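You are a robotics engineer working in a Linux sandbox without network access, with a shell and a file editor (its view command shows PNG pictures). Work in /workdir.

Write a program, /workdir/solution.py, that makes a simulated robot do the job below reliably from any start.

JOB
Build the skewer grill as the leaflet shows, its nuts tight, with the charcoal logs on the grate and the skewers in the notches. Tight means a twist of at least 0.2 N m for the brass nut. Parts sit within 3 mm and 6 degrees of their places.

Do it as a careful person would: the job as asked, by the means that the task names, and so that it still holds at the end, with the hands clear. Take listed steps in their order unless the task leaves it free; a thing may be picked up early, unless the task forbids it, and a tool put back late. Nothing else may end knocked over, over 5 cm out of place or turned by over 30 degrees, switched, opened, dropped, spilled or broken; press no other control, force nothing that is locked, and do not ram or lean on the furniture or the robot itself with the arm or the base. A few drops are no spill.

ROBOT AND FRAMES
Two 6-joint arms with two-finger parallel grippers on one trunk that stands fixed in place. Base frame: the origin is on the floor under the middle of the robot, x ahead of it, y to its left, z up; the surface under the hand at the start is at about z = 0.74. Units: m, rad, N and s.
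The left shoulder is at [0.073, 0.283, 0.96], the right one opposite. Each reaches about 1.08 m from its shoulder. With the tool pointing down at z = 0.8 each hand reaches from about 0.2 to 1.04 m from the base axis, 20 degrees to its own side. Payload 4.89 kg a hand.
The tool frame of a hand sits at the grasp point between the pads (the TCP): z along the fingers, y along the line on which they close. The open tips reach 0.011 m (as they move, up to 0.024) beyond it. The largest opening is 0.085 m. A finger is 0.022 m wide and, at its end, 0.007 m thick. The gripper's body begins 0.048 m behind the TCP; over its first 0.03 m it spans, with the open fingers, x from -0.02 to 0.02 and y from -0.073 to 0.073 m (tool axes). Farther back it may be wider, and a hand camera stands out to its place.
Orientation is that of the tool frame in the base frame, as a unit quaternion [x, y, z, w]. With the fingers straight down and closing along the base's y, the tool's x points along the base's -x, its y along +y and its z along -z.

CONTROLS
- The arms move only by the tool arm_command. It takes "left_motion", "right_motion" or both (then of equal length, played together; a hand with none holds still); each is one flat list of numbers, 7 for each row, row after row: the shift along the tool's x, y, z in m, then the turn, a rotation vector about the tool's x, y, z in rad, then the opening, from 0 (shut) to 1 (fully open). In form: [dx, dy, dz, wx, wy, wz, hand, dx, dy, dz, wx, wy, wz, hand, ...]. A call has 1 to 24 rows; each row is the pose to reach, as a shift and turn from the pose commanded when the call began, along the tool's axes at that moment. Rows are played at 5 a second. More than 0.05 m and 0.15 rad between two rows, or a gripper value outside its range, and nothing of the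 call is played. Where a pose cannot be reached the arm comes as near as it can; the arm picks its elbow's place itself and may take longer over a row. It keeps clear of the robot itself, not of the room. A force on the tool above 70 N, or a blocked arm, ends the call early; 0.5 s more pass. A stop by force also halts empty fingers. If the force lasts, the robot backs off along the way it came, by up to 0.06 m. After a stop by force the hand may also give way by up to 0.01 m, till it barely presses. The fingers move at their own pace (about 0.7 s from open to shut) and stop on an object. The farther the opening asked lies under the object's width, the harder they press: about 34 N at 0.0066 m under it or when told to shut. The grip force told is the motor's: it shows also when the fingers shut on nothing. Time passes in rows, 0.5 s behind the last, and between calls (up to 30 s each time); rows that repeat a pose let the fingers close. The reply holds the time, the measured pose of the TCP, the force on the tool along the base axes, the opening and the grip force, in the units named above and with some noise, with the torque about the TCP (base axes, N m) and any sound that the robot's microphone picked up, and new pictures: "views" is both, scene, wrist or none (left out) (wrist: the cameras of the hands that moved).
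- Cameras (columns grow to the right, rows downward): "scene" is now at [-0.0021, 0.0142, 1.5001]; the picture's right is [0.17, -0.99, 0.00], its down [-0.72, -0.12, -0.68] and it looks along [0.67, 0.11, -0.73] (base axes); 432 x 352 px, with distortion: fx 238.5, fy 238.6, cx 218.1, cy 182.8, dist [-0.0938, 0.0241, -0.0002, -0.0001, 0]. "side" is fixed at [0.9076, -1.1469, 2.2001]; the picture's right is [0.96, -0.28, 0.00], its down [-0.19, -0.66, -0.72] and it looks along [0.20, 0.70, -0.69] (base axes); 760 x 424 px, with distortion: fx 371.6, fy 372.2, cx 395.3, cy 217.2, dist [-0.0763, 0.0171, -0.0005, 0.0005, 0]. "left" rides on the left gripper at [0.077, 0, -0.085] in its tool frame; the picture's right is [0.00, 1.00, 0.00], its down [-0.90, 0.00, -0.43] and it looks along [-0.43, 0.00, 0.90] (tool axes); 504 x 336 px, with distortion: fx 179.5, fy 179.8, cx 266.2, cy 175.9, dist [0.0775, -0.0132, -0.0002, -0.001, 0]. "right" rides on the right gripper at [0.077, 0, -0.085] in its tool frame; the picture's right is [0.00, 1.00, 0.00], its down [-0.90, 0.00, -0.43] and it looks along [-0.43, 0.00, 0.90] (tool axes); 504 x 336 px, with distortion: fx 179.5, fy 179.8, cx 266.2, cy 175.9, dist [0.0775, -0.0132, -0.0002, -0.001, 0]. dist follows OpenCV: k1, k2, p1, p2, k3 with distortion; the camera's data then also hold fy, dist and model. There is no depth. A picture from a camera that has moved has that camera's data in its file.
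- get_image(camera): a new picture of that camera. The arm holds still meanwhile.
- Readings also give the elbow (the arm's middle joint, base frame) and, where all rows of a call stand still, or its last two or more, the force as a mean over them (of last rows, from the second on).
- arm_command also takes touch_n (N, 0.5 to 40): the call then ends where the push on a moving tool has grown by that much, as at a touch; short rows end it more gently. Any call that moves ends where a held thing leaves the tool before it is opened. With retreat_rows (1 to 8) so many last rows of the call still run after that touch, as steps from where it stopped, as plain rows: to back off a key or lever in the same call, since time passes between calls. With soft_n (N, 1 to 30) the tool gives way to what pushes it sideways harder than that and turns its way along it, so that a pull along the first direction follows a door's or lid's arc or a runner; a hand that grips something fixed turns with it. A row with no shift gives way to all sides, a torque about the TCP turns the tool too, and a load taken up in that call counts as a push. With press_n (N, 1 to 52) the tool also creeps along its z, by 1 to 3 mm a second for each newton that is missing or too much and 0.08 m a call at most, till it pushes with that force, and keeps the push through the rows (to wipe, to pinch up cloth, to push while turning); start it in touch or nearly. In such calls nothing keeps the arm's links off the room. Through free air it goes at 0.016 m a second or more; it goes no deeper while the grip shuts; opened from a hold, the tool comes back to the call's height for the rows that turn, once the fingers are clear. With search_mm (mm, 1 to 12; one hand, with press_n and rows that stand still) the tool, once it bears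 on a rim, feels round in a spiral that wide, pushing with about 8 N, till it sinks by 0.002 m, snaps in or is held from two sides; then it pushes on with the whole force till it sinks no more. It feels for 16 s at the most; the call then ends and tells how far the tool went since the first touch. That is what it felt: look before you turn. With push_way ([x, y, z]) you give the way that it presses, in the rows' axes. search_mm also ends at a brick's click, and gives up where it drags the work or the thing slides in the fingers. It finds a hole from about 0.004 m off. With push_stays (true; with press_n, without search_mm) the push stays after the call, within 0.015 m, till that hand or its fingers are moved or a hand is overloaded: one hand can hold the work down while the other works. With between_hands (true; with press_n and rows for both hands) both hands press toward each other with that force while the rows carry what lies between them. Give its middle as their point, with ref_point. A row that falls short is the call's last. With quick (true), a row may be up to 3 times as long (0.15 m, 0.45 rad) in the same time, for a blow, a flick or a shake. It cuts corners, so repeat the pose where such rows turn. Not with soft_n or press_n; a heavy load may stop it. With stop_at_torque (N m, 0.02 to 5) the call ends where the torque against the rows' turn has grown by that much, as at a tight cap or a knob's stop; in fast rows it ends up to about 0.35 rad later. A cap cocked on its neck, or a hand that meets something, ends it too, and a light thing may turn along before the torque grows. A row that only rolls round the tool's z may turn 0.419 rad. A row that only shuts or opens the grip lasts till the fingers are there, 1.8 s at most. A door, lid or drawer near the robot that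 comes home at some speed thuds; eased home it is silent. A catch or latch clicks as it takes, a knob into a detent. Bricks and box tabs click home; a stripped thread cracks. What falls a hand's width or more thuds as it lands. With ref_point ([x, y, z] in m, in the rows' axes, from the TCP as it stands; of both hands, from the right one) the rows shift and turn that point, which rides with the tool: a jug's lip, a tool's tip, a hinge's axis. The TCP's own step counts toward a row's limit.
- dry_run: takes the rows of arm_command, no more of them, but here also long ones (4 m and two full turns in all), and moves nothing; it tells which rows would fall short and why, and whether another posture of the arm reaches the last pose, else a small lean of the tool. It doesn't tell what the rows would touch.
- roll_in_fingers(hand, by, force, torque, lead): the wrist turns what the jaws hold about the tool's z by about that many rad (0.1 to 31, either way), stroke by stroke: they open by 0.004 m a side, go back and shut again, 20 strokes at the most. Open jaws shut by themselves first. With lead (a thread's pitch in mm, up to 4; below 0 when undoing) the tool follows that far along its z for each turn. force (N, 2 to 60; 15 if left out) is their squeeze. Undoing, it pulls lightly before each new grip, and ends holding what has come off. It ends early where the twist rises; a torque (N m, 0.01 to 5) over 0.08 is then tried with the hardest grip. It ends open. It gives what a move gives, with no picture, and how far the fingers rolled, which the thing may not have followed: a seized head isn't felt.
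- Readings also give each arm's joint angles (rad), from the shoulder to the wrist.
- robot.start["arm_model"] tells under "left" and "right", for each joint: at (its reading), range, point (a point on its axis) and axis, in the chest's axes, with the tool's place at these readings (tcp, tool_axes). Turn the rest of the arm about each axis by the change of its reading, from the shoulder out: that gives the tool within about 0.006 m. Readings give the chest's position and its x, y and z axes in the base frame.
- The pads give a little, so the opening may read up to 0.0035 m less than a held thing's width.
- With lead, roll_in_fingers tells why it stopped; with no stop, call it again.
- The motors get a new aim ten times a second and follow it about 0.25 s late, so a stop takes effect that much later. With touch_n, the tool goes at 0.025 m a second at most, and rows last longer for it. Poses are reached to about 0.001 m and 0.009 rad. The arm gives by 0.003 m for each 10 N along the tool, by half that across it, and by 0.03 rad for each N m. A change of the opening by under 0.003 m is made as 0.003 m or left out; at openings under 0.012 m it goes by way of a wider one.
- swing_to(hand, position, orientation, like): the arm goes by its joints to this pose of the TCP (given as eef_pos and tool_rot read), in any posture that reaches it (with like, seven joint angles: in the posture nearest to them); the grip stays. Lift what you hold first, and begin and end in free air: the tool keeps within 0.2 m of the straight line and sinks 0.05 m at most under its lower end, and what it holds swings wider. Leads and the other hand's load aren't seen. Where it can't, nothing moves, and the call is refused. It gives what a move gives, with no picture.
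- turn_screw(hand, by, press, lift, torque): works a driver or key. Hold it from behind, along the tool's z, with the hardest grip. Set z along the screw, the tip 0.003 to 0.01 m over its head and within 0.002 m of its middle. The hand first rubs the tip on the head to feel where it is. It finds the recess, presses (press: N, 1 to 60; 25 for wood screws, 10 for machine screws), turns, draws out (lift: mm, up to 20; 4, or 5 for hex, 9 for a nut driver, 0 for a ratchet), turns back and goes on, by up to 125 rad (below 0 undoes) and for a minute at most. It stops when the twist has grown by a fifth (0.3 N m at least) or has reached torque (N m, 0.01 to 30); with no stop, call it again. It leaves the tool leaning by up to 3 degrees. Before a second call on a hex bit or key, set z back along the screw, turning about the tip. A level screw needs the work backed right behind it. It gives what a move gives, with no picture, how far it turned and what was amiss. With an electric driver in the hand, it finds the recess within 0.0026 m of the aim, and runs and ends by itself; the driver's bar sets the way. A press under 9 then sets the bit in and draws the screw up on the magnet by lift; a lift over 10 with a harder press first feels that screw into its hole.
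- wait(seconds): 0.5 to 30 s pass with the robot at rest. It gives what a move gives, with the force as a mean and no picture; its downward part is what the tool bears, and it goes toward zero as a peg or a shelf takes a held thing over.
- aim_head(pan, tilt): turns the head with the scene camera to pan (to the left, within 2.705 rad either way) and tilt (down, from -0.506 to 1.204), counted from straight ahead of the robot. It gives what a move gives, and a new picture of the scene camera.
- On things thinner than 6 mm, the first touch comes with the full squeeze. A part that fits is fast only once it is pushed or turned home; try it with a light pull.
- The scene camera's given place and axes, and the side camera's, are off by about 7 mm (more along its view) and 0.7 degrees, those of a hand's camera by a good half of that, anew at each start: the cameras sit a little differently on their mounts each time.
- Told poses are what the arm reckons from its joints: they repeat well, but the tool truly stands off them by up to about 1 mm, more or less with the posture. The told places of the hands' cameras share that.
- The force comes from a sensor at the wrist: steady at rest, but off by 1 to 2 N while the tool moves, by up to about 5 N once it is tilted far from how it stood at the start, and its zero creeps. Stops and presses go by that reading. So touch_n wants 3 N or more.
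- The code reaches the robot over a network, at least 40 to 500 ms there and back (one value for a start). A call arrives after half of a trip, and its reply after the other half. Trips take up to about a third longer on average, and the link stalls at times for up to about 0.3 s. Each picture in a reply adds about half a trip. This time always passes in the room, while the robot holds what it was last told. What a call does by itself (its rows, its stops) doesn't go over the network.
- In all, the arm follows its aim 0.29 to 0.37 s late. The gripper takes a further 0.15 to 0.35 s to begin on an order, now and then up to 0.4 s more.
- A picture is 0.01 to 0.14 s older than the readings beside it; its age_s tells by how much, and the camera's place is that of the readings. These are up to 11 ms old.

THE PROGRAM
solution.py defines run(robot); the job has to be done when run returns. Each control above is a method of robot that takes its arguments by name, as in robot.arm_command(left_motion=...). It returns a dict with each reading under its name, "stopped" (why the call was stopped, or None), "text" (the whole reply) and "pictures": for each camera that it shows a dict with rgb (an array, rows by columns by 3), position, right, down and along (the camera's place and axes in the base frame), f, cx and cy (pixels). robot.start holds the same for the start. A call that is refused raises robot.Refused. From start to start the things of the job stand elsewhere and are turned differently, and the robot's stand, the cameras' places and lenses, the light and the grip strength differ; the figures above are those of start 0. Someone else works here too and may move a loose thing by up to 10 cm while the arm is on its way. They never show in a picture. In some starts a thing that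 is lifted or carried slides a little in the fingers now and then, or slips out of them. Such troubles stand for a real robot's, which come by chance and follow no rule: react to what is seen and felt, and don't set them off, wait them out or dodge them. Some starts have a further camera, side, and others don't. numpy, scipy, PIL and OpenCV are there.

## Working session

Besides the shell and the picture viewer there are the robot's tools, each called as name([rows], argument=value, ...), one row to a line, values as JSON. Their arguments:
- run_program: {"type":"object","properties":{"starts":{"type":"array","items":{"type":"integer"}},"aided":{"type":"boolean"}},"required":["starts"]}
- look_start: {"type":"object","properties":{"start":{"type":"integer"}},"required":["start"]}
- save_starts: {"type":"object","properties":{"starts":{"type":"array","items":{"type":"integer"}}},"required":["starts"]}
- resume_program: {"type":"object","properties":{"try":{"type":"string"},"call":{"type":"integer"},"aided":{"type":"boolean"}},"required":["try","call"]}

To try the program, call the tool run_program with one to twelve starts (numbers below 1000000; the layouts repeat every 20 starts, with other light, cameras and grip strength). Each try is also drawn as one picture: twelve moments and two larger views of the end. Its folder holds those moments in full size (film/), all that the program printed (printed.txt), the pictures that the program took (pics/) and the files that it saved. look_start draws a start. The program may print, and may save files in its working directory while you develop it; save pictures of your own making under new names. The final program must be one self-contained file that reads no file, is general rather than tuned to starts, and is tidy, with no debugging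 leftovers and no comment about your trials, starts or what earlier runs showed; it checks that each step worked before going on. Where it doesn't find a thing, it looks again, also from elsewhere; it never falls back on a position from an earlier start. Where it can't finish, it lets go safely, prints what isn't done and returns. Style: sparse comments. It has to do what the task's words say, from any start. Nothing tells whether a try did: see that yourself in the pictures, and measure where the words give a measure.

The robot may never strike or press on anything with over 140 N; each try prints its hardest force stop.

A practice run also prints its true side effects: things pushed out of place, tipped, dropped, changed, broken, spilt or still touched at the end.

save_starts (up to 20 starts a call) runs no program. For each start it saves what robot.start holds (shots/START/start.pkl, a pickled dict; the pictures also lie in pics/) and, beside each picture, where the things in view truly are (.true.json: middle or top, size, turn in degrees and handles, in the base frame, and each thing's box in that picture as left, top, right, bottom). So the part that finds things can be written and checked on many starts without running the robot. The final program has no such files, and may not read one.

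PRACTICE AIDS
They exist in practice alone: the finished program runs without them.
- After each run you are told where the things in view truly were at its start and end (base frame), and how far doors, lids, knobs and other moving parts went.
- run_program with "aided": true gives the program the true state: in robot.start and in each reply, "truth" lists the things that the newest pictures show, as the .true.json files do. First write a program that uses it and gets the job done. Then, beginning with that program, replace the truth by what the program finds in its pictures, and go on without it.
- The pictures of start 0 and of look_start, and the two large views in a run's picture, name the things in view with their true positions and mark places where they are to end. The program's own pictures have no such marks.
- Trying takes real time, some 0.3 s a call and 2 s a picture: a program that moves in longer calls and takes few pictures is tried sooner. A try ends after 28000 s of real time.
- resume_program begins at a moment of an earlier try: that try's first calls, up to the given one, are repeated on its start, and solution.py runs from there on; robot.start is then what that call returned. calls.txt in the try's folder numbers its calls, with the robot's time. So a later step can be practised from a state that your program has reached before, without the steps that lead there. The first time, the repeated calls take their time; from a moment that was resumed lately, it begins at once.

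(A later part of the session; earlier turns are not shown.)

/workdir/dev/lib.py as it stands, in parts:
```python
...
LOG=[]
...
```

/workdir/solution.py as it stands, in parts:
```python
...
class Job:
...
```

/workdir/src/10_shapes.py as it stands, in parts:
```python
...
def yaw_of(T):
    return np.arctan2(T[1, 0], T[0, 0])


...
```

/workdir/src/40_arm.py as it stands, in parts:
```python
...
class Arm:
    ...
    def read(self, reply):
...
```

```bash
cd /workdir && cat dev/lib.py dev/footer.py dev/u8.py dev/ed.py build.py dev/v3.py; ls runs
```

```text
import sys,glob,time
sys.path.insert(0,'/workdir/dev')
exec(''.join(open(f).read() for f in sorted(glob.glob('/workdir/src/[0-9]*.py'))))
from data import *
def tool_of(rep,side):
    T=pose(rep[side+'_eef_pos']); T[:3,:3]=Rotation.from_quat(rep[side+'_tool_rot']).as_matrix(); return T
def views_of(L,tags,cams):
    out=[]
    for tag,rep in L:
        if tag in tags:
            for s in ('left','right'):
                if s in rep.get('pictures',{}):
                    v=View(cams[s],rep['pictures'][s],tool_of(rep,s),rep[s+'_opening']); v.side=s; v.tag=tag; out.append(v)
    return out
def true_things(L):
    out=[]
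    for t in truth(L):
        k=KIND[t['name']]; c=t['centre']; y=np.radians(t['yaw'])
        if k in('log','skewer'): y+=np.pi/2
        out.append(Thing(k,pose((c[0],c[1],TABLE+(0.019 if k=='skewer' else 0)),y)))
    return out
def draw(v,things,k=3,crop=None,mask=False,gamma=0.7,meas=False):
    im=((v.rgb[:,:,::-1]/255.)**gamma*255).astype(np.uint8)
    if mask: im[v.free==0]//=2
    im=cv2.resize(im,None,fx=k,fy=k,interpolation=cv2.INTER_CUBIC)
    g=v.gradient()
    for t in things:
        e=Edges(t,v,g,things)
        if not len(e.points): continue
        uv=v.project(apply(t.T,e.points))
        for p,r in zip(uv,e.rim):
            x,y=((p+0.5)*k-0.5).round().astype(int)
            if 0<=y<im.shape[0] and 0<=x<im.shape[1]: im[y:y+1+(k>3),x:x+1+(k>3)]=(0,0,255) if r else (0,255,0)
    if crop is not None: im=im[int(crop[1]*k):int(crop[3]*k),int(crop[0]*k):int(crop[2]*k)]
    return im
def tile(ims,cols,out='a.png'):
    H=max(i.shape[0] for i in ims);W=max(i.shape[1] for i in ims)
    ims=[cv2.copyMakeBorder(i,0,H-i.shape[0]+2,0,W-i.shape[1]+2,0) for i in ims]
    while len(ims)%cols: ims.append(np.zeros_like(ims[0]))
    cv2.imwrite('/workdir/view/'+out,np.vstack([np.hstack(ims[i:i+cols]) for i in range(0,len(ims),cols)]))
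np.set_printoptions(precision=2,suppress=True,linewidth=170)
def unpack(s):
    c=Camera(); c.error=s[2]; return View(c,s[1],s[3],s[4]),Thing(*s[5]),[Thing(*t) for t in s[6]]
import replay as RP, pickle, os
def cams_of(run,ncal=23):
    f=f'/workdir/dev/cache_{run}.pkl'
    if not os.path.exists(f):
        G,job=RP.replay(run,ncal,'/workdir/solution.py')
        pickle.dump(({a.side:(a.camera.mount,a.camera.error,a.camera.blue) for a in job.arms},[(t.kind,t.T) for t in job.scene()]),open(f,'wb'))
    d,sc=pickle.load(open(f,'rb')); cams={}
    for s,(m,e,b) in d.items(): cams[s]=Camera(m); cams[s].error=e; cams[s].blue=b
    return cams,[Thing(*t) for t in sc]
def view_at(run,n,cams,_c={}):
    if run not in _c: _c[run]=RP.load(run)[1]
    r=RP.filled(_c[run][n-1][2]); s=[s for s in('left','right') if s in r['pictures']][0]
    v=View(cams[s],r['pictures'][s],tool_of(r,s),r[s+'_opening']); v.reply=r; return v
LOG=[]
def note(*a): LOG.append(a)
COL={'frame':(60,60,60),'leaflet':(200,200,200),'board':(230,230,230),'grate':(120,120,120),'log':(0,0,0),'long brick':(120,180,210),'short brick':(60,60,200),'rail':(160,160,160),'nut':(0,200,255),'skewer':(50,120,220)}
def plan(job,k=600,label=''):
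    im=np.full((int(0.95*k),int(1.5*k),3),255,np.uint8); px=lambda p:np.stack([(0.8-p[...,1])*k,(1.25-p[...,0])*k],-1).astype(np.int32)
    cv2.fillPoly(im,[px(job.table)],(240,210,180))
    for t in job.scene():
        if t.kind=='skewer':
            for s in t.shape.solids: cv2.fillConvexPoly(im,cv2.convexHull(px(apply(t.T,s))),COL[t.kind])
        else: cv2.fillPoly(im,[px(t.footprint())],COL[t.kind])
    for a in job.arms: cv2.circle(im,tuple(px(a.base[:2]).tolist()),int(0.945*k),(0,150,0))
    cv2.putText(im,label,(5,20),0,0.7,(0,0,0),2)
    return im
class Snap:
    """State at call n of a run (needs snap.py): .view .things .frame .held .placed .loose"""
    _c={}
    def __init__(s,run,n,when='before',side=None):
        old=os.path.exists(f'/workdir/runs/{run}/snaps.pkl')
        if run not in s._c: s._c[run]=(RP.load(run)[1],pickle.load(open(f'/workdir/runs/{run}/'+('snaps' if old else 'states')+'.pkl','rb')))
        calls,snaps=s._c[run]; st=s.st=(snaps[n].get(when) or snaps[n]['before']) if old else snaps[n-1 if when=='before' or n not in snaps else n]
        r=s.reply=RP.filled(calls[n-1][2]); s.cams={}
        for k,(m,e,b) in st['cams'].items(): s.cams[k]=Camera(m); s.cams[k].error=e; s.cams[k].blue=b
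        s.views=[View(s.cams[k],r['pictures'][k],tool_of(r,k),r[k+'_opening']) for k in('left','right') if k in r['pictures']]
        s.view=s.views[0] if s.views else None
        s.fixtures={k:Thing(*t) for k,t in st['fixtures'].items()}; s.frame=s.fixtures.get('frame')
        s.loose=[Thing(*t) for t in st['loose']]; s.placed={k:Thing(*t) for k,t in st['placed'].items()}
        s.held=next((Thing(*t) for t,h in st['held'].values()),None)
        for k,(t,h) in st['held'].items(): s.held.T=tool_of(r,k)@h; s.hold=h
        s.things=[*s.fixtures.values(),*s.loose,*s.placed.values()]+[s.held]*(s.held is not None)
def raw(v,k=2,crop=None,gamma=0.7): return draw(v,[],k,crop,gamma=gamma)
def job_at(run,n,when='before'):
    """A Job in the state of call n, with the active arm reading that call's reply (no robot behind it)."""
    s=Snap(run,n,when)
    class R: pass
    R.start=RP.filled(RP.load(run)[0]) if run not in job_at.st else job_at.st[run]; job_at.st[run]=R.start
    j=Job(R); j.fixtures,j.loose,j.placed,j.table=s.fixtures,s.loose,s.placed,s.st['table']; j.frame_began=s.st.get('frame_began',s.frame.T[:3,3])
    for a in j.arms:
        a.camera=s.cams[a.side]; a.read(s.reply)
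        if a.side in s.st['held']: a.held,a.hold=s.held,s.hold
        if a.side==s.st['active']: j.active=a
    return j
job_at.st={}
def views_at(run,ns,cams):
    out=[]
    for n in ns:
        for v in Snap(run,n).views: v.camera=next(c for c in cams if np.allclose(c.mount,v.camera.mount,atol=1e-9)) if not isinstance(cams,dict) else v.camera; out.append(v)
    return out
def show_log():
    for a in LOG: print(' '.join('%.3g' % x if isinstance(x, (float, np.floating)) else ' '.join('%.1f' % y for y in x).join('[]') if isinstance(x, np.ndarray) and x.ndim == 1 else str(x) for x in a)[:230])
    LOG.clear()


# ======== development harness (not in the final program)
import pickle, time, traceback
np.set_printoptions(precision=2, suppress=True, linewidth=200)
NOTES, CALLS = [], []
def note(*a):
    s = '%d ' % len(CALLS) + ' '.join('%.3g' % x if isinstance(x, (float, np.floating)) else ' '.join('%.1f' % y for y in x).join('[]') if isinstance(x, np.ndarray) and x.ndim == 1 else str(x) for x in a)
    NOTES.append(s.replace("the force on the tool changed by as much as was asked; the commanded pose now lies on the row's line, as far along as the tool got", 'TOUCH').replace('stopped in row', 'row'))
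def extra(reply):
    known = ('t:', 'left_', 'right_', 'left joints', 'right joints', 'chest', 'head pan')
    return ' / '.join(l for l in reply['text'].split('\n') if not l.startswith(known))[:400]
def slim(r):
    r = dict(r)
    if r.get('pictures'): r['pictures'] = {c: {k: v for k, v in p.items() if k != 'rgb'} for c, p in r['pictures'].items() if c in ('left', 'right')}
    return r
JOBS, SNAPS = [], {}
_init = Job.__init__
def _init2(s, *a): JOBS.append(s); _init(s, *a)
Job.__init__ = _init2
def state(job):
    f = lambda t: (t.kind, t.T.copy(), t.rest)
    return dict(fixtures={k: f(t) for k, t in job.fixtures.items()}, loose=[f(t) for t in job.loose], placed={k: f(t) for k, t in job.placed.items()},
        held={a.side: (f(a.held), a.hold.copy()) for a in job.arms if a.held}, cams={a.side: (a.camera.mount, a.camera.error.copy(), a.camera.blue) for a in job.arms},
        table=job.table, active=job.active.side, frame_began=job.frame_began, failures=list(job.failures))
class Logged:
    def __init__(s, robot): s.r, s.start, s.Refused = robot, robot.start, robot.Refused
    def __getattr__(s, name):
        def call(**kw):
            if JOBS: SNAPS[len(CALLS)] = state(JOBS[0])
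            try: rep = getattr(s.r, name)(**kw)
            except s.Refused as e:
                CALLS.append((name, kw, str(e))); note('REFUSED', name, e); raise
            CALLS.append((name, kw, slim(rep)))
            x = extra(rep)
            if any(w in x for w in ('sound', 'short', 'reach', 'left the')): note('TEXT', x)
            return rep
        return call
_run = run
def run(robot):
    try: _run(Logged(robot))
    except Exception: note(traceback.format_exc()); print(traceback.format_exc()[-120:])
    finally:
        open('notes.txt', 'w').write('\n'.join(NOTES) + '\n')
        if 'REPLAY' not in globals(): pickle.dump((slim(robot.start), CALLS), open('log.pkl', 'wb')); pickle.dump(SNAPS, open('states.pkl', 'wb'))
from lib import *
import types
def make(n,fresh=False):
    L=log(n); st=L[0][1]
    if 'arm_model' not in st: st=dict(RP.filled(RP.load('008_start0')[0]),**{k:v for k,v in st.items() if k!='pictures'}); st['pictures']=L[0][1]['pictures']
    job=Job(types.SimpleNamespace(start=st,Refused=KeyError))
    f=f'/workdir/dev/state{n}.pkl'
    if fresh or not os.path.exists(f):
        cams={a.side:a.camera for a in job.arms}
        V=views_of(L,['survey'],cams)
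        job.look_everywhere=lambda:(V,WORKTOP); job.calibrate=lambda *a:None
        job.survey()
        pickle.dump(([(t.kind,t.T) for t in job.fixtures.values()],[(t.kind,t.T) for t in job.loose],job.table,job.points_to),open(f,'wb'))
    fx,lo,job.table,job.points_to=pickle.load(open(f,'rb'))
    job.fixtures={k:Thing(k,T) for k,T in fx}; job.loose=[Thing(*t) for t in lo]
    return job,L
if __name__=='__main__':
  for n in map(int,sys.argv[2:]):
    t0=time.time(); job,L=make(n,sys.argv[1]=='fresh'); out=[]
    T=true_things(L)
    err=max((min(np.linalg.norm(w.T[:2,3]-t.T[:2,3])*1000 for w in job.scene() if w.kind==t.kind),t.kind) for t in T)
    out.append(f'{job.fixtures["board"].T[:2,3]} n={len(job.loose)} err {err[0]:.1f} {err[1]} t={time.time()-t0:.0f}'); t0=time.time(); LOG.clear()
    def take(part,t):
        job.loose.remove(part); t.arm.held=part; job.active=t.arm
    def put(arm,place,seat):
        p=arm.held; p.T=job.frame.T@seat; job.placed[p.kind,place]=p; arm.held=None
    def lay(arm,goal):
        p=arm.held; p.T=goal; job.loose.append(p); arm.held=None
    job.take,job.put,job.lay_down,job.search=take,put,lay,lambda *a:None
    job.frame_began=job.frame.T[:3,3]
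    def trav(*a,**k): raise KeyError
    job.travel=trav
    while job.pull_needed() is not None:
        p=job.pull_needed()
        try: job.draw_frame_near(p)
        except KeyError: job.frame.T=job.frame.T@pose(p); out.append(f'PULL {p*1000}')
    for _ in range(26):
        k=job.next_kind()
        if not k: break
        try: job.fetch(k)
        except Stuck as e: out.append('STUCK '+str(e)); break
    for a in LOG:
        if a[0]=='shift': out.append(f'SHIFT {a[1]} {a[3][:2].round()}->{a[5][:2].round()} {a[7]}')
        elif a[0]=='choose' and (a[4]>3 or a[7] or a[9] or abs(a[13])>0.01): out.append(f'{a[1][:4]}:{a[4]:.1f}{a[5][0]}/{a[7]}/{a[9]:.1f}/{a[11]:.0f}/{a[13]:.2f}'.replace('/0.00','').replace('/-0.00',''))
    print(n,' '.join(out),f'plan {time.time()-t0:.0f}s',flush=True)
def sub(f,a,b,n=1):
    f='/workdir/src/'+{10:'10_shapes',20:'20_views',30:'30_find',40:'40_arm',50:'50_job'}[f]+'.py'
    s=open(f).read(); assert s.count(a)>=1,(f,a); assert n==0 or s.count(a)==1,('many',a); open(f,'w').write(s.replace(a,b))
def between(f,a,b,new):
    """Replaces from the start of a up to the start of b (None: the end)."""
    f='/workdir/src/'+{10:'10_shapes',20:'20_views',30:'30_find',40:'40_arm',50:'50_job'}[f]+'.py'
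    s=open(f).read(); assert s.count(a)==1,(s.count(a),a); i=s.index(a); j=len(s) if b is None else s.index(b,i+1)
    open(f,'w').write(s[:i]+new+s[j:])
import glob,sys
s=''.join(open(f).read() for f in sorted(glob.glob('/workdir/src/[0-9]*.py')))
if 'final' in sys.argv: s=''.join(l for l in s.splitlines(True) if '#DBG' not in l)
else: s+=open('/workdir/dev/footer.py').read()
for f in sys.argv[1:]:
    if f.endswith('.py'): s+=open(f).read()
open('/workdir/solution.py','w').write(s)
from lib import *
import re
# in-hand tracking and frame fits, replayed per carried part from the first sight on
def seq(run,a,b):
    hold=None
    for n in range(a,b):
        s=Snap(run,n)
        if not(s.view and s.held): continue
        j=job_at(run,n); arm=j.active
        if hold is None:
            began=arm.held.T; fit([arm.held],[arm.view],(),GRIPPED,(2,1.5,1,1)); hold=inv(arm.T)@arm.held.T; print(run,n,arm.held.kind,'gripped',untwist(inv(began)@arm.held.T)*1000); continue
        if Snap._c[run][0][n-1][1].get('touch_n'): continue
        arm.hold=hold; arm.held.T=arm.T@hold
        try: j.sight_held(arm)
        except Trouble as e: print(e)
        hold=arm.hold; j.frame_stays([arm.view])
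        h,f=LOG[-2],LOG[-1]; LOG.clear(); print('  ',n,h[1].round(1),round(h[2] or -1,2),'  frame',f[1].round(1),round(f[2] or -1,2))
for a,b in ((92,99),(315,320),(393,404),(432,441),(455,467),(475,480),(502,504),(558,565)): seq('009_start3',a,b)
for a,b in ((309,311),(357,359),(392,398),(406,408),(424,426)): seq('009_start1',a,b)
002_start8
003_start0
005_start0
005_start1
005_start2
005_start3
005_start4
005_start5
005_start6
005_start7
005_start8
005_start9
006_start10
006_start11
006_start12
006_start13
006_start14
006_start15
006_start16
006_start17
006_start18
006_start19
007_start0
007_start3
008_start0
008_start2
008_start3
008_start5
009_start0
009_start1
009_start14
009_start3
```

```bash
cd /workdir && export OMP_NUM_THREADS=1 OPENBLAS_NUM_THREADS=1 && sed -i 's/,job.table,job.points_to),open/,job.table),open/; s/fx,lo,job.table,job.points_to=/fx,lo,job.table=/' dev/u8.py && python3 - <<'E'
s=open('/workdir/dev/u8.py').read()
s=s.replace("t0=time.time(); LOG.clear()","t0=time.time(); out.append('pts '+' '.join('%.0f'%a[1] for a in LOG if a[0]=='    point')+' dirs '+' '.join('%.0f'%np.degrees(yaw_of(t.T)) for t in job.loose if t.kind=='skewer')+' true '+' '.join('%.0f'%np.degrees(yaw_of(t.T)) for t in T if t.kind=='skewer')); LOG.clear()")
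open('/workdir/dev/u8.py','w').write(s)
E
cd dev; (timeout 560 python3 u8.py fresh 0 2 4 6 8 10 12 14 16 18 > a.txt 2>&1 &) ; timeout 560 python3 u8.py fresh 1 3 5 7 9 11 13 15 17 19 > b.txt 2>&1; sleep 10; cat a.txt b.txt
```

```text
0 [ 0.73 -0.33] n=20 err 1.3 log t=26 pts -7 -12 -11 -10 dirs -4 -2 -3 -4 true -3 -2 -5 long:1.6l/0/0.4/48 plan 11s
2 [ 0.66 -0.49] n=20 err 0.9 long brick t=25 pts -8 -6 -8 -7 dirs -24 -26 -25 -22 true -24 -22 -26 log:0.7l/0/0.3/62 log:1.2l/0/0.3/44 nut:4.7l/0/0.0/55 nut:5.2r/0/0.0/55/-0.10 plan 29s
4 [ 0.55 -0.48] n=20 err 0.9 log t=22 pts 4 5 7 4 dirs 19 17 19 20 true 19 21 18 nut:3.8l/0/0.0/55 plan 19s
6 [ 0.64 -0.31] n=20 err 1.9 skewer t=20 pts -4 -14 -17 -10 dirs -19 -17 -19 -20 true -19 -17 -20 log:4.5l/15/1.3/39 nut:3.2l/0/0.0/55/-0.10 nut:5.0r/0/0.0/45/-0.05 skew:2.3r/-15/1.0/34 plan 23s
8 [ 0.56 -0.32] n=20 err 1.2 long brick t=18 pts -5 -4 -9 -7 dirs -34 -32 -35 -34 true -34 -32 -35 log:5.8l/15/1.3/39/0.10 plan 12s
10 [ 0.74 -0.44] n=20 err 2.5 skewer t=18 pts -4 -5 -6 -8 dirs -6 -7 -8 -5 true -7 -5 -8 nut:3.9r/0/0.0/55 nut:5.7r/0/0.0/55/-0.05 plan 27s
12 [ 0.61 -0.29] n=20 err 1.0 log t=17 pts 14 13 13 10 dirs 1 1 -0 3 true 1 3 0 log:5.6l/15/1.3/39/0.10 plan 10s
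14 [ 0.81 -0.29] n=20 err 1.7 log t=19 pts 9 9 6 11 dirs -0 3 1 1 true 2 3 0 grat:4.1r/0/0.0/65/0.05 log:0.7l/0/0.3/52 nut:4.5l/0/0.0/55/-0.10 nut:6.0r/0/0.0/55/-0.10 plan 24s
16 [ 0.81 -0.3 ] n=20 err 1.5 skewer t=19 pts -7 -5 -5 -9 dirs -6 -7 -4 -8 true -6 -5 -8 log:0.7l/0/0.3/52 long:2.7l/0/0.0/30/-0.05 nut:5.8r/0/0.0/55/-0.05 plan 22s
18 [ 0.73 -0.4 ] n=20 err 1.2 rail t=18 pts -10 -13 -6 -11 dirs -36 -33 -37 -35 true -35 -34 -37 grat:0.9l/0/0.6/85 rail:2.1l/0/0.0/16/-0.05 nut:4.0l/0/0.0/55/0.05 plan 14s
1 [ 0.84 -0.27] n=20 err 1.7 long brick t=26 pts -4 -5 -3 -7 dirs -13 -15 -13 -11 true -13 -11 -15 PULL [ 0. 30.  0.] SHIFT long brick [693. 282.]->[ 600. -220.] left SHIFT nut [704.  -2.]->[ 690. -160.] left log:2.0l/0/0.0/62/-0.05 nut:3.0l/0/0.0/55/-0.10 SHIFT nut [814. 324.]->[600. -10.] left skew:3.2r/15/1.0/34 plan 19s
3 [ 0.67 -0.42] n=20 err 1.2 skewer t=25 pts 6 5 11 10 dirs 12 11 14 13 true 13 15 12 13 log:0.5l/0/0.3/62 long:0.8l/0/0.4/38 nut:2.5r/0/0.0/55/-0.05 plan 22s
5 [ 0.65 -0.33] n=20 err 2.7 log t=22 pts 2 10 8 10 dirs 17 19 18 21 true 19 21 17 log:1.2l/0/0.3/44 long:3.3l/-15/1.9/30 nut:6.2l/0/0.0/55/-0.05 plan 24s
7 [ 0.58 -0.37] n=20 err 1.0 log t=21 pts 10 10 11 5 dirs 7 3 5 7 true 6 8 4 log:3.9l/-15/1.3/39 nut:3.6l/0/0.0/55/0.05 plan 19s
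9 [ 0.78 -0.34] n=20 err 1.9 skewer t=18 pts 4 5 9 6 dirs 6 7 8 10 true 8 10 7 PULL [ 0. 24.  0.] log:2.4l/15/1.3/44 log:8.8l/-15/3.3/44/0.15 long:0.6l/0/0.4/38 nut:4.6l/0/0.0/55/0.05 nut:5.2r/0/0.0/55 plan 25s
11 [ 0.76 -0.42] n=20 err 1.2 skewer t=18 pts 9 7 8 8 dirs 4 4 6 2 true 4 6 3 grat:2.5r/0/2.0/85 long:1.1l/0/0.4/48 shor:1.9l/-15/1.0/48 rail:4.0l/0/0.0/16/-0.10 SHIFT nut [894.  13.]->[570. -10.] right plan 16s
13 [ 0.71 -0.34] n=20 err 1.7 skewer t=17 pts -11 -8 -10 -10 dirs -4 -2 -4 -5 true -4 -2 -5 PULL [ 0. 42.  0.] SHIFT nut [723. 189.]->[600. 260.] left SHIFT nut [729.  76.]->[690. 290.] left grat:1.0l/0/0.6/85 log:1.4l/0/0.3/44 long:2.0l/-15/1.0/48 plan 10s
15 [ 0.49 -0.22] n=20 err 1.8 long brick t=19 pts -5 -5 -8 -9 dirs -11 -10 -9 -7 true -9 -7 -11 log:1.6l/15/1.3/62 nut:3.3l/0/0.0/55/-0.05 plan 24s
17 [ 0.58 -0.47] n=20 err 2.6 skewer t=20 pts -5 -7 -1 -2 dirs -11 -7 -8 -7 true -9 -7 -10 log:2.6l/0/0.3/39 SHIFT long brick [523. 167.]->[750. 230.] left log:3.8l/0/0.0/39/-0.10 nut:5.3r/0/0.0/55 plan 32s
19 [ 0.56 -0.38] n=20 err 1.3 short brick t=19 pts -8 -6 -8 -7 dirs -16 -17 -18 -14 true -16 -14 -18 log:0.7l/0/0.3/52 nut:3.5l/0/0.0/55/-0.05 plan 23s
```

```bash
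cd /workdir && cat > dev/noscrew.py <<'E'

Job.screw = lambda self, arm: None
E
python3 build.py dev/noscrew.py && python3 -c "import ast;ast.parse(open('solution.py').read())" && cp -r src dev/src_v3
```

```text
(no output)
```

run_program(starts=[0,14,4,6,7,9,11,17])

```text
start 0: the program ran to its end; ended at 1039 s after 393 calls; force stops 0; side effects: none; picture: runs/010_start0/film.png
truly, at the start (base frame, m): skewer grill frame middle [0.811, 0.079, 0.793], turned 90.0 degrees; long firebrick middle [0.542, 0.346, 0.77], turned 80.0 degrees; long firebrick middle [0.602, 0.462, 0.77], turned 91.0 degrees; long firebrick middle [0.664, 0.363, 0.77], turned 67.0 degrees; long firebrick middle [0.828, 0.353, 0.77], turned -136.0 degrees; short firebrick middle [0.543, 0.581, 0.77], turned 92.0 degrees; short firebrick middle [0.786, 0.584, 0.77], turned 78.0 degrees; fire grate middle [0.689, -0.155, 0.749], turned -3.0 degrees; charcoal log middle [0.696, 0.473, 0.754], turned 90.0 degrees; charcoal log middle [0.753, 0.471, 0.754], turned -32.0 degrees; charcoal log middle [0.934, 0.337, 0.754], turned -35.0 degrees; notched rail middle [0.516, 0.091, 0.751], turned -88.0 degrees; notched rail middle [0.565, 0.084, 0.751], turned -89.0 degrees; chicken skewer middle [0.734, -0.244, 0.759], turned -93.0 degrees; chicken skewer middle [0.731, -0.295, 0.759], turned -92.0 degrees; chicken skewer middle [0.728, -0.346, 0.759], turned -95.0 degrees
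truly, at the end (base frame, m): skewer grill frame middle [0.811, 0.079, 0.793], turned 90.0 degrees; long firebrick middle [0.869, 0.142, 0.799], turned 90.0 degrees; long firebrick middle [0.753, 0.142, 0.799], turned 90.0 degrees; long firebrick middle [0.752, 0.016, 0.799], turned 90.0 degrees; long firebrick middle [0.869, 0.015, 0.799], turned -90.0 degrees; short firebrick middle [0.81, -0.057, 0.799], turned 0.0 degrees; short firebrick middle [0.811, 0.214, 0.799], turned 0.0 degrees; fire grate middle [0.811, 0.079, 0.778], turned -90.0 degrees; charcoal log middle [0.81, 0.079, 0.801], turned 63.0 degrees; charcoal log middle [0.81, 0.149, 0.801], turned -85.0 degrees; charcoal log middle [0.81, 0.009, 0.801], turned 84.0 degrees; notched rail middle [0.752, 0.079, 0.84], turned -90.0 degrees; notched rail middle [0.869, 0.078, 0.84], turned -90.0 degrees; chicken skewer middle [0.809, 0.01, 0.842], turned 90.0 degrees; chicken skewer middle [0.809, 0.101, 0.842], turned 90.0 degrees; chicken skewer middle [0.81, 0.147, 0.842], turned 90.0 degrees
The grill is built.

start 14: the program ran to its end; ended at 300 s after 78 calls; force stops 0; side effects: none; picture: runs/010_start14/film.png
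truly, at the start (base frame, m): skewer grill frame middle [0.81, 0.09, 0.793], turned -90.0 degrees; long firebrick middle [0.621, 0.341, 0.77], turned -67.0 degrees; long firebrick middle [0.773, 0.583, 0.77], turned -140.0 degrees; long firebrick middle [0.962, 0.445, 0.77], turned 63.0 degrees; long firebrick middle [0.819, 0.336, 0.77], turned 117.0 degrees; short firebrick middle [0.649, 0.529, 0.77], turned -41.0 degrees; short firebrick middle [0.733, 0.303, 0.77], turned -81.0 degrees; fire grate middle [0.804, -0.123, 0.749], turned 2.0 degrees; charcoal log middle [0.73, 0.432, 0.754], turned 75.0 degrees; charcoal log middle [0.787, 0.472, 0.754], turned -45.0 degrees; charcoal log middle [0.849, 0.482, 0.754], turned -88.0 degrees; notched rail middle [0.58, 0.055, 0.751], turned -88.0 degrees; notched rail middle [0.63, 0.09, 0.751], turned -91.0 degrees; chicken skewer middle [0.808, -0.2, 0.759], turned -88.0 degrees; chicken skewer middle [0.81, -0.251, 0.759], turned -87.0 degrees; chicken skewer middle [0.811, -0.302, 0.759], turned -90.0 degrees
truly, at the end (base frame, m): skewer grill frame middle [0.811, 0.099, 0.793], turned -90.0 degrees; long firebrick middle [0.621, 0.341, 0.77], turned -67.0 degrees; long firebrick middle [0.773, 0.583, 0.77], turned -140.0 degrees; long firebrick middle [0.962, 0.445, 0.77], turned 63.0 degrees; long firebrick middle [0.819, 0.336, 0.77], turned 117.0 degrees; short firebrick middle [0.649, 0.529, 0.77], turned -41.0 degrees; short firebrick middle [0.733, 0.303, 0.77], turned -81.0 degrees; fire grate middle [0.77, 0.014, 0.821], turned 64.0 degrees; charcoal log middle [0.73, 0.432, 0.754], turned 75.0 degrees; charcoal log middle [0.787, 0.472, 0.754], turned -45.0 degrees; charcoal log middle [0.849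, 0.482, 0.754], turned -88.0 degrees; notched rail middle [0.58, 0.055, 0.751], turned -88.0 degrees; notched rail middle [0.63, 0.09, 0.751], turned -91.0 degrees; chicken skewer middle [0.808, -0.2, 0.759], turned -88.0 degrees; chicken skewer middle [0.81, -0.251, 0.759], turned -87.0 degrees; chicken skewer middle [0.811, -0.302, 0.759], turned -90.0 degrees
Stopped: a grate cannot be found.
Not in place: 1 x grate, 3 x log, 4 x long brick, 2 x short brick, 2 x rail, 4 x nut, 4 x skewer.

start 4: the program ran to its end; ended at 670 s after 256 calls; force stops 0; side effects: none; picture: runs/010_start4/film.png
truly, at the start (base frame, m): skewer grill frame middle [0.668, -0.064, 0.793], turned -87.0 degrees; long firebrick middle [0.546, 0.191, 0.77], turned 172.0 degrees; long firebrick middle [0.537, 0.126, 0.77], turned -175.0 degrees; long firebrick middle [0.861, 0.188, 0.77], turned -96.0 degrees; long firebrick middle [0.899, 0.384, 0.77], turned -54.0 degrees; short firebrick middle [0.512, 0.28, 0.77], turned 140.0 degrees; short firebrick middle [0.427, 0.201, 0.77], turned -90.0 degrees; fire grate middle [0.572, -0.276, 0.749], turned 3.0 degrees; charcoal log middle [0.598, 0.347, 0.754], turned 97.0 degrees; charcoal log middle [0.662, 0.322, 0.754], turned -46.0 degrees; charcoal log middle [0.771, 0.343, 0.754], turned -55.0 degrees; notched rail middle [0.42, -0.014, 0.751], turned -86.0 degrees; notched rail middle [0.496, -0.06, 0.751], turned -97.0 degrees; chicken skewer middle [0.519, -0.397, 0.759], turned -71.0 degrees; chicken skewer middle [0.536, -0.445, 0.759], turned -69.0 degrees; chicken skewer middle [0.553, -0.493, 0.759], turned -72.0 degrees
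truly, at the end (base frame, m): skewer grill frame middle [0.668, -0.064, 0.793], turned -87.0 degrees; long firebrick middle [0.613, -0.13, 0.799], turned 92.0 degrees; long firebrick middle [0.73, -0.124, 0.799], turned 93.0 degrees; long firebrick middle [0.723, 0.002, 0.799], turned -88.0 degrees; long firebrick middle [0.607, -0.004, 0.799], turned -87.0 degrees; short firebrick middle [0.662, 0.071, 0.799], turned -177.0 degrees; short firebrick middle [0.675, -0.199, 0.799], turned -178.0 degrees; fire grate middle [0.668, -0.064, 0.778], turned 93.0 degrees; charcoal log middle [0.664, 0.007, 0.801], turned -78.0 degrees; charcoal log middle [0.668, -0.064, 0.801], turned 38.0 degrees; charcoal log middle [0.671, -0.134, 0.801], turned 80.0 degrees; notched rail middle [0.61, -0.066, 0.84], turned -87.0 degrees; notched rail middle [0.726, -0.061, 0.84], turned -87.0 degrees; chicken skewer middle [0.519, -0.397, 0.759], turned -71.0 degrees; chicken skewer middle [0.536, -0.445, 0.759], turned -69.0 degrees; chicken skewer middle [0.553, -0.493, 0.759], turned -72.0 degrees
Stopped: a nut lies where no hand can take it.
Not in place: 1 x nut, 4 x skewer.

start 6: the program ran to its end; ended at 1079 s after 398 calls; force stops 0; side effects: none; picture: runs/010_start6/film.png
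truly, at the start (base frame, m): skewer grill frame middle [0.751, 0.123, 0.793], turned 91.0 degrees; long firebrick middle [0.498, 0.461, 0.77], turned -62.0 degrees; long firebrick middle [0.583, 0.503, 0.77], turned -96.0 degrees; long firebrick middle [0.765, 0.583, 0.77], turned -159.0 degrees; long firebrick middle [0.638, 0.319, 0.77], turned -85.0 degrees; short firebrick middle [0.557, 0.624, 0.77], turned -49.0 degrees; short firebrick middle [0.826, 0.36, 0.77], turned -20.0 degrees; fire grate middle [0.644, -0.124, 0.749], turned 1.0 degrees; charcoal log middle [0.638, 0.467, 0.754], turned 101.0 degrees; charcoal log middle [0.718, 0.386, 0.754], turned -43.0 degrees; charcoal log middle [0.785, 0.461, 0.754], turned -47.0 degrees; notched rail middle [0.487, 0.111, 0.751], turned -94.0 degrees; notched rail middle [0.539, 0.09, 0.751], turned -90.0 degrees; chicken skewer middle [0.675, -0.229, 0.759], turned -109.0 degrees; chicken skewer middle [0.659, -0.277, 0.759], turned -107.0 degrees; chicken skewer middle [0.643, -0.326, 0.759], turned -110.0 degrees
truly, at the end (base frame, m): skewer grill frame middle [0.75, 0.123, 0.793], turned 91.0 degrees; long firebrick middle [0.806, 0.188, 0.799], turned -89.0 degrees; long firebrick middle [0.809, 0.061, 0.799], turned -89.0 degrees; long firebrick middle [0.694, 0.058, 0.799], turned 92.0 degrees; long firebrick middle [0.691, 0.186, 0.799], turned -89.0 degrees; short firebrick middle [0.753, -0.011, 0.799], turned -179.0 degrees; short firebrick middle [0.747, 0.258, 0.799], turned 1.0 degrees; fire grate middle [0.75, 0.123, 0.778], turned 92.0 degrees; charcoal log middle [0.75, 0.194, 0.801], turned -90.0 degrees; charcoal log middle [0.749, 0.123, 0.801], turned -104.0 degrees; charcoal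 log middle [0.752, 0.054, 0.801], turned 96.0 degrees; notched rail middle [0.808, 0.124, 0.84], turned -88.0 degrees; notched rail middle [0.693, 0.122, 0.84], turned -88.0 degrees; chicken skewer middle [0.749, 0.192, 0.842], turned 91.0 degrees; chicken skewer middle [0.75, 0.147, 0.842], turned 91.0 degrees; chicken skewer middle [0.75, 0.1, 0.842], turned 91.0 degrees
The grill is built.

start 7: the program ran to its end; ended at 963 s after 410 calls; force stops 0; side effects: none; picture: runs/010_start7/film.png
truly, at the start (base frame, m): skewer grill frame middle [0.663, 0.044, 0.793], turned -91.0 degrees; long firebrick middle [0.476, 0.474, 0.77], turned 137.0 degrees; long firebrick middle [0.516, 0.32, 0.77], turned -109.0 degrees; long firebrick middle [0.41, 0.276, 0.77], turned -100.0 degrees; long firebrick middle [0.686, 0.525, 0.77], turned -16.0 degrees; short firebrick middle [0.743, 0.32, 0.77], turned -98.0 degrees; short firebrick middle [0.629, 0.29, 0.77], turned -109.0 degrees; fire grate middle [0.686, -0.164, 0.749], turned -5.0 degrees; charcoal log middle [0.567, 0.451, 0.754], turned 87.0 degrees; charcoal log middle [0.63, 0.393, 0.754], turned -61.0 degrees; charcoal log middle [0.838, 0.29, 0.754], turned -41.0 degrees; notched rail middle [0.427, 0.044, 0.751], turned -93.0 degrees; notched rail middle [0.474, 0.087, 0.751], turned -90.0 degrees; chicken skewer middle [0.569, -0.283, 0.759], turned -84.0 degrees; chicken skewer middle [0.574, -0.334, 0.759], turned -82.0 degrees; chicken skewer middle [0.579, -0.384, 0.759], turned -86.0 degrees
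truly, at the end (base frame, m): skewer grill frame middle [0.663, 0.044, 0.793], turned -91.0 degrees; long firebrick middle [0.72, -0.02, 0.799], turned 89.0 degrees; long firebrick middle [0.606, 0.108, 0.799], turned -91.0 degrees; long firebrick middle [0.722, 0.107, 0.799], turned -91.0 degrees; long firebrick middle [0.604, -0.02, 0.799], turned -90.0 degrees; short firebrick middle [0.662, -0.092, 0.799], turned 179.0 degrees; short firebrick middle [0.665, 0.178, 0.799], turned 179.0 degrees; fire grate middle [0.664, 0.042, 0.778], turned 89.0 degrees; charcoal log middle [0.663, 0.042, 0.801], turned 43.0 degrees; charcoal log middle [0.664, 0.113, 0.801], turned -84.0 degrees; charcoal log middle [0.662, -0.028, 0.801], turned 81.0 degrees; notched rail middle [0.721, 0.042, 0.84], turned -91.0 degrees; notched rail middle [0.605, 0.043, 0.84], turned -90.0 degrees; chicken skewer middle [0.666, 0.111, 0.842], turned 89.0 degrees; chicken skewer middle [0.665, 0.067, 0.842], turned 89.0 degrees; chicken skewer middle [0.664, 0.019, 0.842], turned 89.0 degrees
The grill is built.

start 9: the program ran to its end; ended at 1010 s after 382 calls; force stops 0; side effects: none; picture: runs/010_start9/film.png
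truly, at the start (base frame, m): skewer grill frame middle [0.819, 0.077, 0.793], turned 95.0 degrees; long firebrick middle [0.564, 0.362, 0.77], turned 94.0 degrees; long firebrick middle [0.623, 0.484, 0.77], turned -89.0 degrees; long firebrick middle [0.87, 0.346, 0.77], turned -76.0 degrees; long firebrick middle [0.771, 0.348, 0.77], turned -78.0 degrees; short firebrick middle [0.508, 0.348, 0.77], turned 76.0 degrees; short firebrick middle [0.686, 0.579, 0.77], turned 76.0 degrees; fire grate middle [0.691, -0.135, 0.749], turned -2.0 degrees; charcoal log middle [0.671, 0.474, 0.754], turned 81.0 degrees; charcoal log middle [0.625, 0.369, 0.754], turned -11.0 degrees; charcoal log middle [0.899, 0.476, 0.754], turned -46.0 degrees; notched rail middle [0.532, 0.114, 0.751], turned -84.0 degrees; notched rail middle [0.599, 0.085, 0.751], turned -92.0 degrees; chicken skewer middle [0.77, -0.248, 0.759], turned -82.0 degrees; chicken skewer middle [0.777, -0.298, 0.759], turned -80.0 degrees; chicken skewer middle [0.785, -0.349, 0.759], turned -83.0 degrees
truly, at the end (base frame, m): skewer grill frame middle [0.793, 0.075, 0.793], turned 96.0 degrees; long firebrick middle [0.729, 0.132, 0.799], turned 97.0 degrees; long firebrick middle [0.843, 0.145, 0.799], turned -84.0 degrees; long firebrick middle [0.742, 0.006, 0.799], turned -83.0 degrees; long firebrick middle [0.858, 0.018, 0.799], turned -84.0 degrees; short firebrick middle [0.809, -0.059, 0.799], turned 6.0 degrees; short firebrick middle [0.777, 0.21, 0.799], turned 6.0 degrees; fire grate middle [0.794, 0.075, 0.778], turned -84.0 degrees; charcoal log middle [0.803, 0.006, 0.801], turned 95.0 degrees; charcoal log middle [0.785, 0.146, 0.801], turned -83.0 degrees; charcoal log middle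 [0.793, 0.075, 0.801], turned -75.0 degrees; notched rail middle [0.736, 0.068, 0.84], turned -83.0 degrees; notched rail middle [0.85, 0.082, 0.84], turned -84.0 degrees; chicken skewer middle [0.795, 0.052, 0.842], turned 96.0 degrees; chicken skewer middle [0.8, 0.007, 0.842], turned 96.0 degrees; chicken skewer middle [0.786, 0.144, 0.842], turned 96.0 degrees
The grill is built.

start 11: the program ran to its end; ended at 638 s after 222 calls; force stops 0; side effects: none; picture: runs/010_start11/film.png
truly, at the start (base frame, m): skewer grill frame middle [0.729, -0.007, 0.793], turned -95.0 degrees; long firebrick middle [0.544, 0.232, 0.77], turned -96.0 degrees; long firebrick middle [0.513, 0.377, 0.77], turned 102.0 degrees; long firebrick middle [0.646, 0.178, 0.77], turned 7.0 degrees; long firebrick middle [0.756, 0.247, 0.77], turned -33.0 degrees; short firebrick middle [1.007, 0.274, 0.77], turned 166.0 degrees; short firebrick middle [0.581, 0.418, 0.77], turned -120.0 degrees; fire grate middle [0.787, -0.214, 0.749], turned -2.0 degrees; charcoal log middle [0.685, 0.366, 0.754], turned 126.0 degrees; charcoal log middle [0.863, 0.289, 0.754], turned -31.0 degrees; charcoal log middle [0.82, 0.388, 0.754], turned -50.0 degrees; notched rail middle [0.547, -0.035, 0.751], turned -89.0 degrees; notched rail middle [0.609, -0.011, 0.751], turned -90.0 degrees; chicken skewer middle [0.753, -0.332, 0.759], turned -86.0 degrees; chicken skewer middle [0.757, -0.383, 0.759], turned -84.0 degrees; chicken skewer middle [0.761, -0.434, 0.759], turned -87.0 degrees
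truly, at the end (base frame, m): skewer grill frame middle [0.729, -0.007, 0.793], turned -95.0 degrees; long firebrick middle [0.781, -0.075, 0.799], turned -95.0 degrees; long firebrick middle [0.792, 0.051, 0.799], turned 85.0 degrees; long firebrick middle [0.676, 0.061, 0.799], turned 86.0 degrees; long firebrick middle [0.666, -0.066, 0.799], turned -95.0 degrees; short firebrick middle [0.718, -0.141, 0.799], turned 175.0 degrees; short firebrick middle [0.74, 0.128, 0.799], turned 175.0 degrees; fire grate middle [0.73, -0.008, 0.778], turned 85.0 degrees; charcoal log middle [0.723, -0.077, 0.801], turned 42.0 degrees; charcoal log middle [0.729, -0.007, 0.801], turned -24.0 degrees; charcoal log middle [0.735, 0.063, 0.801], turned -69.0 degrees; notched rail middle [0.672, -0.002, 0.84], turned -95.0 degrees; notched rail middle [0.724, -0.013, 0.852], turned -120.0 degrees; chicken skewer middle [0.753, -0.332, 0.759], turned -86.0 degrees; chicken skewer middle [0.757, -0.383, 0.759], turned -84.0 degrees; chicken skewer middle [0.761, -0.434, 0.759], turned -87.0 degrees
Stopped: a log cannot be found.
Not in place: 1 x log, 1 x rail, 4 x nut, 4 x skewer.

start 17: the program ran to its end; ended at 1170 s after 444 calls; force stops 0; side effects: none; picture: runs/010_start17/film.png
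truly, at the start (base frame, m): skewer grill frame middle [0.66, -0.06, 0.793], turned -90.0 degrees; long firebrick middle [0.54, 0.399, 0.77], turned -13.0 degrees; long firebrick middle [0.523, 0.167, 0.77], turned -91.0 degrees; long firebrick middle [0.476, 0.183, 0.77], turned 103.0 degrees; long firebrick middle [0.637, 0.193, 0.77], turned 108.0 degrees; short firebrick middle [0.528, 0.307, 0.77], turned -78.0 degrees; short firebrick middle [0.43, 0.342, 0.77], turned 90.0 degrees; fire grate middle [0.599, -0.28, 0.749], turned 1.0 degrees; charcoal log middle [0.596, 0.308, 0.754], turned 91.0 degrees; charcoal log middle [0.571, 0.194, 0.754], turned -33.0 degrees; charcoal log middle [0.669, 0.337, 0.754], turned -46.0 degrees; notched rail middle [0.428, -0.104, 0.751], turned -90.0 degrees; notched rail middle [0.471, -0.05, 0.751], turned -89.0 degrees; chicken skewer middle [0.597, -0.383, 0.759], turned -99.0 degrees; chicken skewer middle [0.589, -0.433, 0.759], turned -97.0 degrees; chicken skewer middle [0.581, -0.484, 0.759], turned -100.0 degrees
truly, at the end (base frame, m): skewer grill frame middle [0.66, -0.06, 0.793], turned -90.0 degrees; long firebrick middle [0.717, -0.124, 0.799], turned -90.0 degrees; long firebrick middle [0.601, -0.124, 0.799], turned -90.0 degrees; long firebrick middle [0.717, 0.003, 0.799], turned 90.0 degrees; long firebrick middle [0.602, 0.004, 0.799], turned 90.0 degrees; short firebrick middle [0.659, 0.075, 0.799], turned -179.0 degrees; short firebrick middle [0.659, -0.195, 0.799], turned 0.0 degrees; fire grate middle [0.66, -0.06, 0.778], turned 90.0 degrees; charcoal log middle [0.66, 0.01, 0.801], turned -87.0 degrees; charcoal log middle [0.659, -0.131, 0.801], turned 87.0 degrees; charcoal log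 middle [0.66, -0.06, 0.801], turned -82.0 degrees; notched rail middle [0.602, -0.059, 0.84], turned -90.0 degrees; notched rail middle [0.718, -0.061, 0.84], turned -90.0 degrees; chicken skewer middle [0.661, 0.01, 0.842], turned 90.0 degrees; chicken skewer middle [0.66, -0.083, 0.842], turned -90.0 degrees; chicken skewer middle [0.659, -0.037, 0.842], turned -90.0 degrees
The grill is built.
```

```bash
cd /workdir; for s in 0 14 4 6 7 9 11 17; do echo "== $s"; grep "TROUBLE\|UNPLACED\|shift\|TEXT\|REFUSED" runs/010_start$s/notes.txt | cut -c1-190; done
```

```text
== 0
74 TEXT row 8 (left hand): the held thing left the tool; the commanded pose is now the measured one
74 TROUBLE the log has slipped out of the fingers [934.2 337.0 797.4]
252 TROUBLE the nut is not where it was [660.1 -69.3 767.1]
288 TROUBLE the skewer points the other way [810.8 -296.8 809.5]
294 TROUBLE the skewer points the other way [804.9 -402.8 809.4]
300 TROUBLE the skewer points the other way [807.5 -351.7 809.5]
306 TROUBLE the skewer points the other way [814.1 -248.9 809.6]
314 TROUBLE the skewer points the other way [654.4 -238.7 809.6]
367 TROUBLE the skewer points the other way [811.9 -249.5 811.4]
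== 14
30 TEXT row 4 (right hand): the held thing left the tool; the commanded pose is now the measured one
30 TROUBLE the grate has slipped out of the fingers [768.3 -126.1 902.9]
42 TROUBLE the frame is not where it was [809.6 55.7 815.0]
43 TEXT row 9 (right hand): the held thing left the tool; the commanded pose is now the measured one
43 TROUBLE the grate has slipped out of the fingers [734.7 -91.5 908.1]
== 4
245 TROUBLE the nut does not sit in the fingers as it should [559.7 -124.8 797.4]
== 6
162 TEXT heard: thud / row 17 (left hand): the held thing left the tool; the commanded pose is now the measured one
162 TROUBLE the short brick has slipped out of the fingers [672.9 247.6 933.5]
327 TROUBLE the skewer points the other way [717.8 -353.3 809.6]
333 TROUBLE the skewer points the other way [702.1 -400.0 809.4]
339 TROUBLE the skewer points the other way [566.5 -297.1 809.5]
346 TROUBLE the skewer points the other way [551.6 -347.5 809.6]
366 TROUBLE the skewer points the other way [702.7 -399.4 811.2]
372 TROUBLE the skewer points the other way [700.2 -399.9 811.3]
== 7
82 UNPLACED log (70.5, 0, 47.0, 0)
82 UNPLACED log (0, 0, 47.0, 0)
121 UNPLACED log (70.5, 0, 47.0, 0)
366 TROUBLE the skewer points the other way [659.3 -378.7 809.3]
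389 TROUBLE the skewer points the other way [658.7 -378.0 811.9]
== 9
283 TROUBLE the skewer points the other way [850.3 -236.8 809.1]
289 TROUBLE the skewer points the other way [857.8 -284.6 809.1]
324 TROUBLE the skewer points the other way [854.8 -284.6 811.6]
330 TROUBLE the skewer points the other way [849.4 -236.3 811.6]
336 TROUBLE the skewer points the other way [857.0 -285.2 811.8]
342 TROUBLE the skewer points the other way [700.8 -311.9 809.6]
== 11
188 TEXT row 12 (left hand): the held thing left the tool; the commanded pose is now the measured one
188 TROUBLE the rail has slipped out of the fingers [789.2 34.5 927.4]
194 UNPLACED log (0, 0, 47.0, 0)
== 17
69 shift long brick upright [523.0 166.9 740.0] to [750.0 230.0 740.0] 0.914 left lean 0
283 TROUBLE the nut does not sit in the fingers as it should [547.6 -46.6 797.2]
293 UNPLACED log (-70.5, 0, 47.0, 0)
327 TROUBLE the skewer points the other way [660.6 -497.5 809.1]
345 TROUBLE the skewer points the other way [676.5 -395.3 810.1]
351 TROUBLE the skewer points the other way [652.8 -547.5 809.3]
357 TROUBLE the skewer points the other way [495.3 -521.4 809.9]
363 TROUBLE the skewer points the other way [653.3 -547.9 811.8]
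369 TROUBLE the skewer points the other way [503.2 -470.7 809.0]
391 TROUBLE the skewer points the other way [493.4 -518.7 811.7]
397 TROUBLE the skewer points the other way [651.3 -546.7 811.3]
421 TROUBLE the skewer points the other way [495.4 -521.1 811.5]
```

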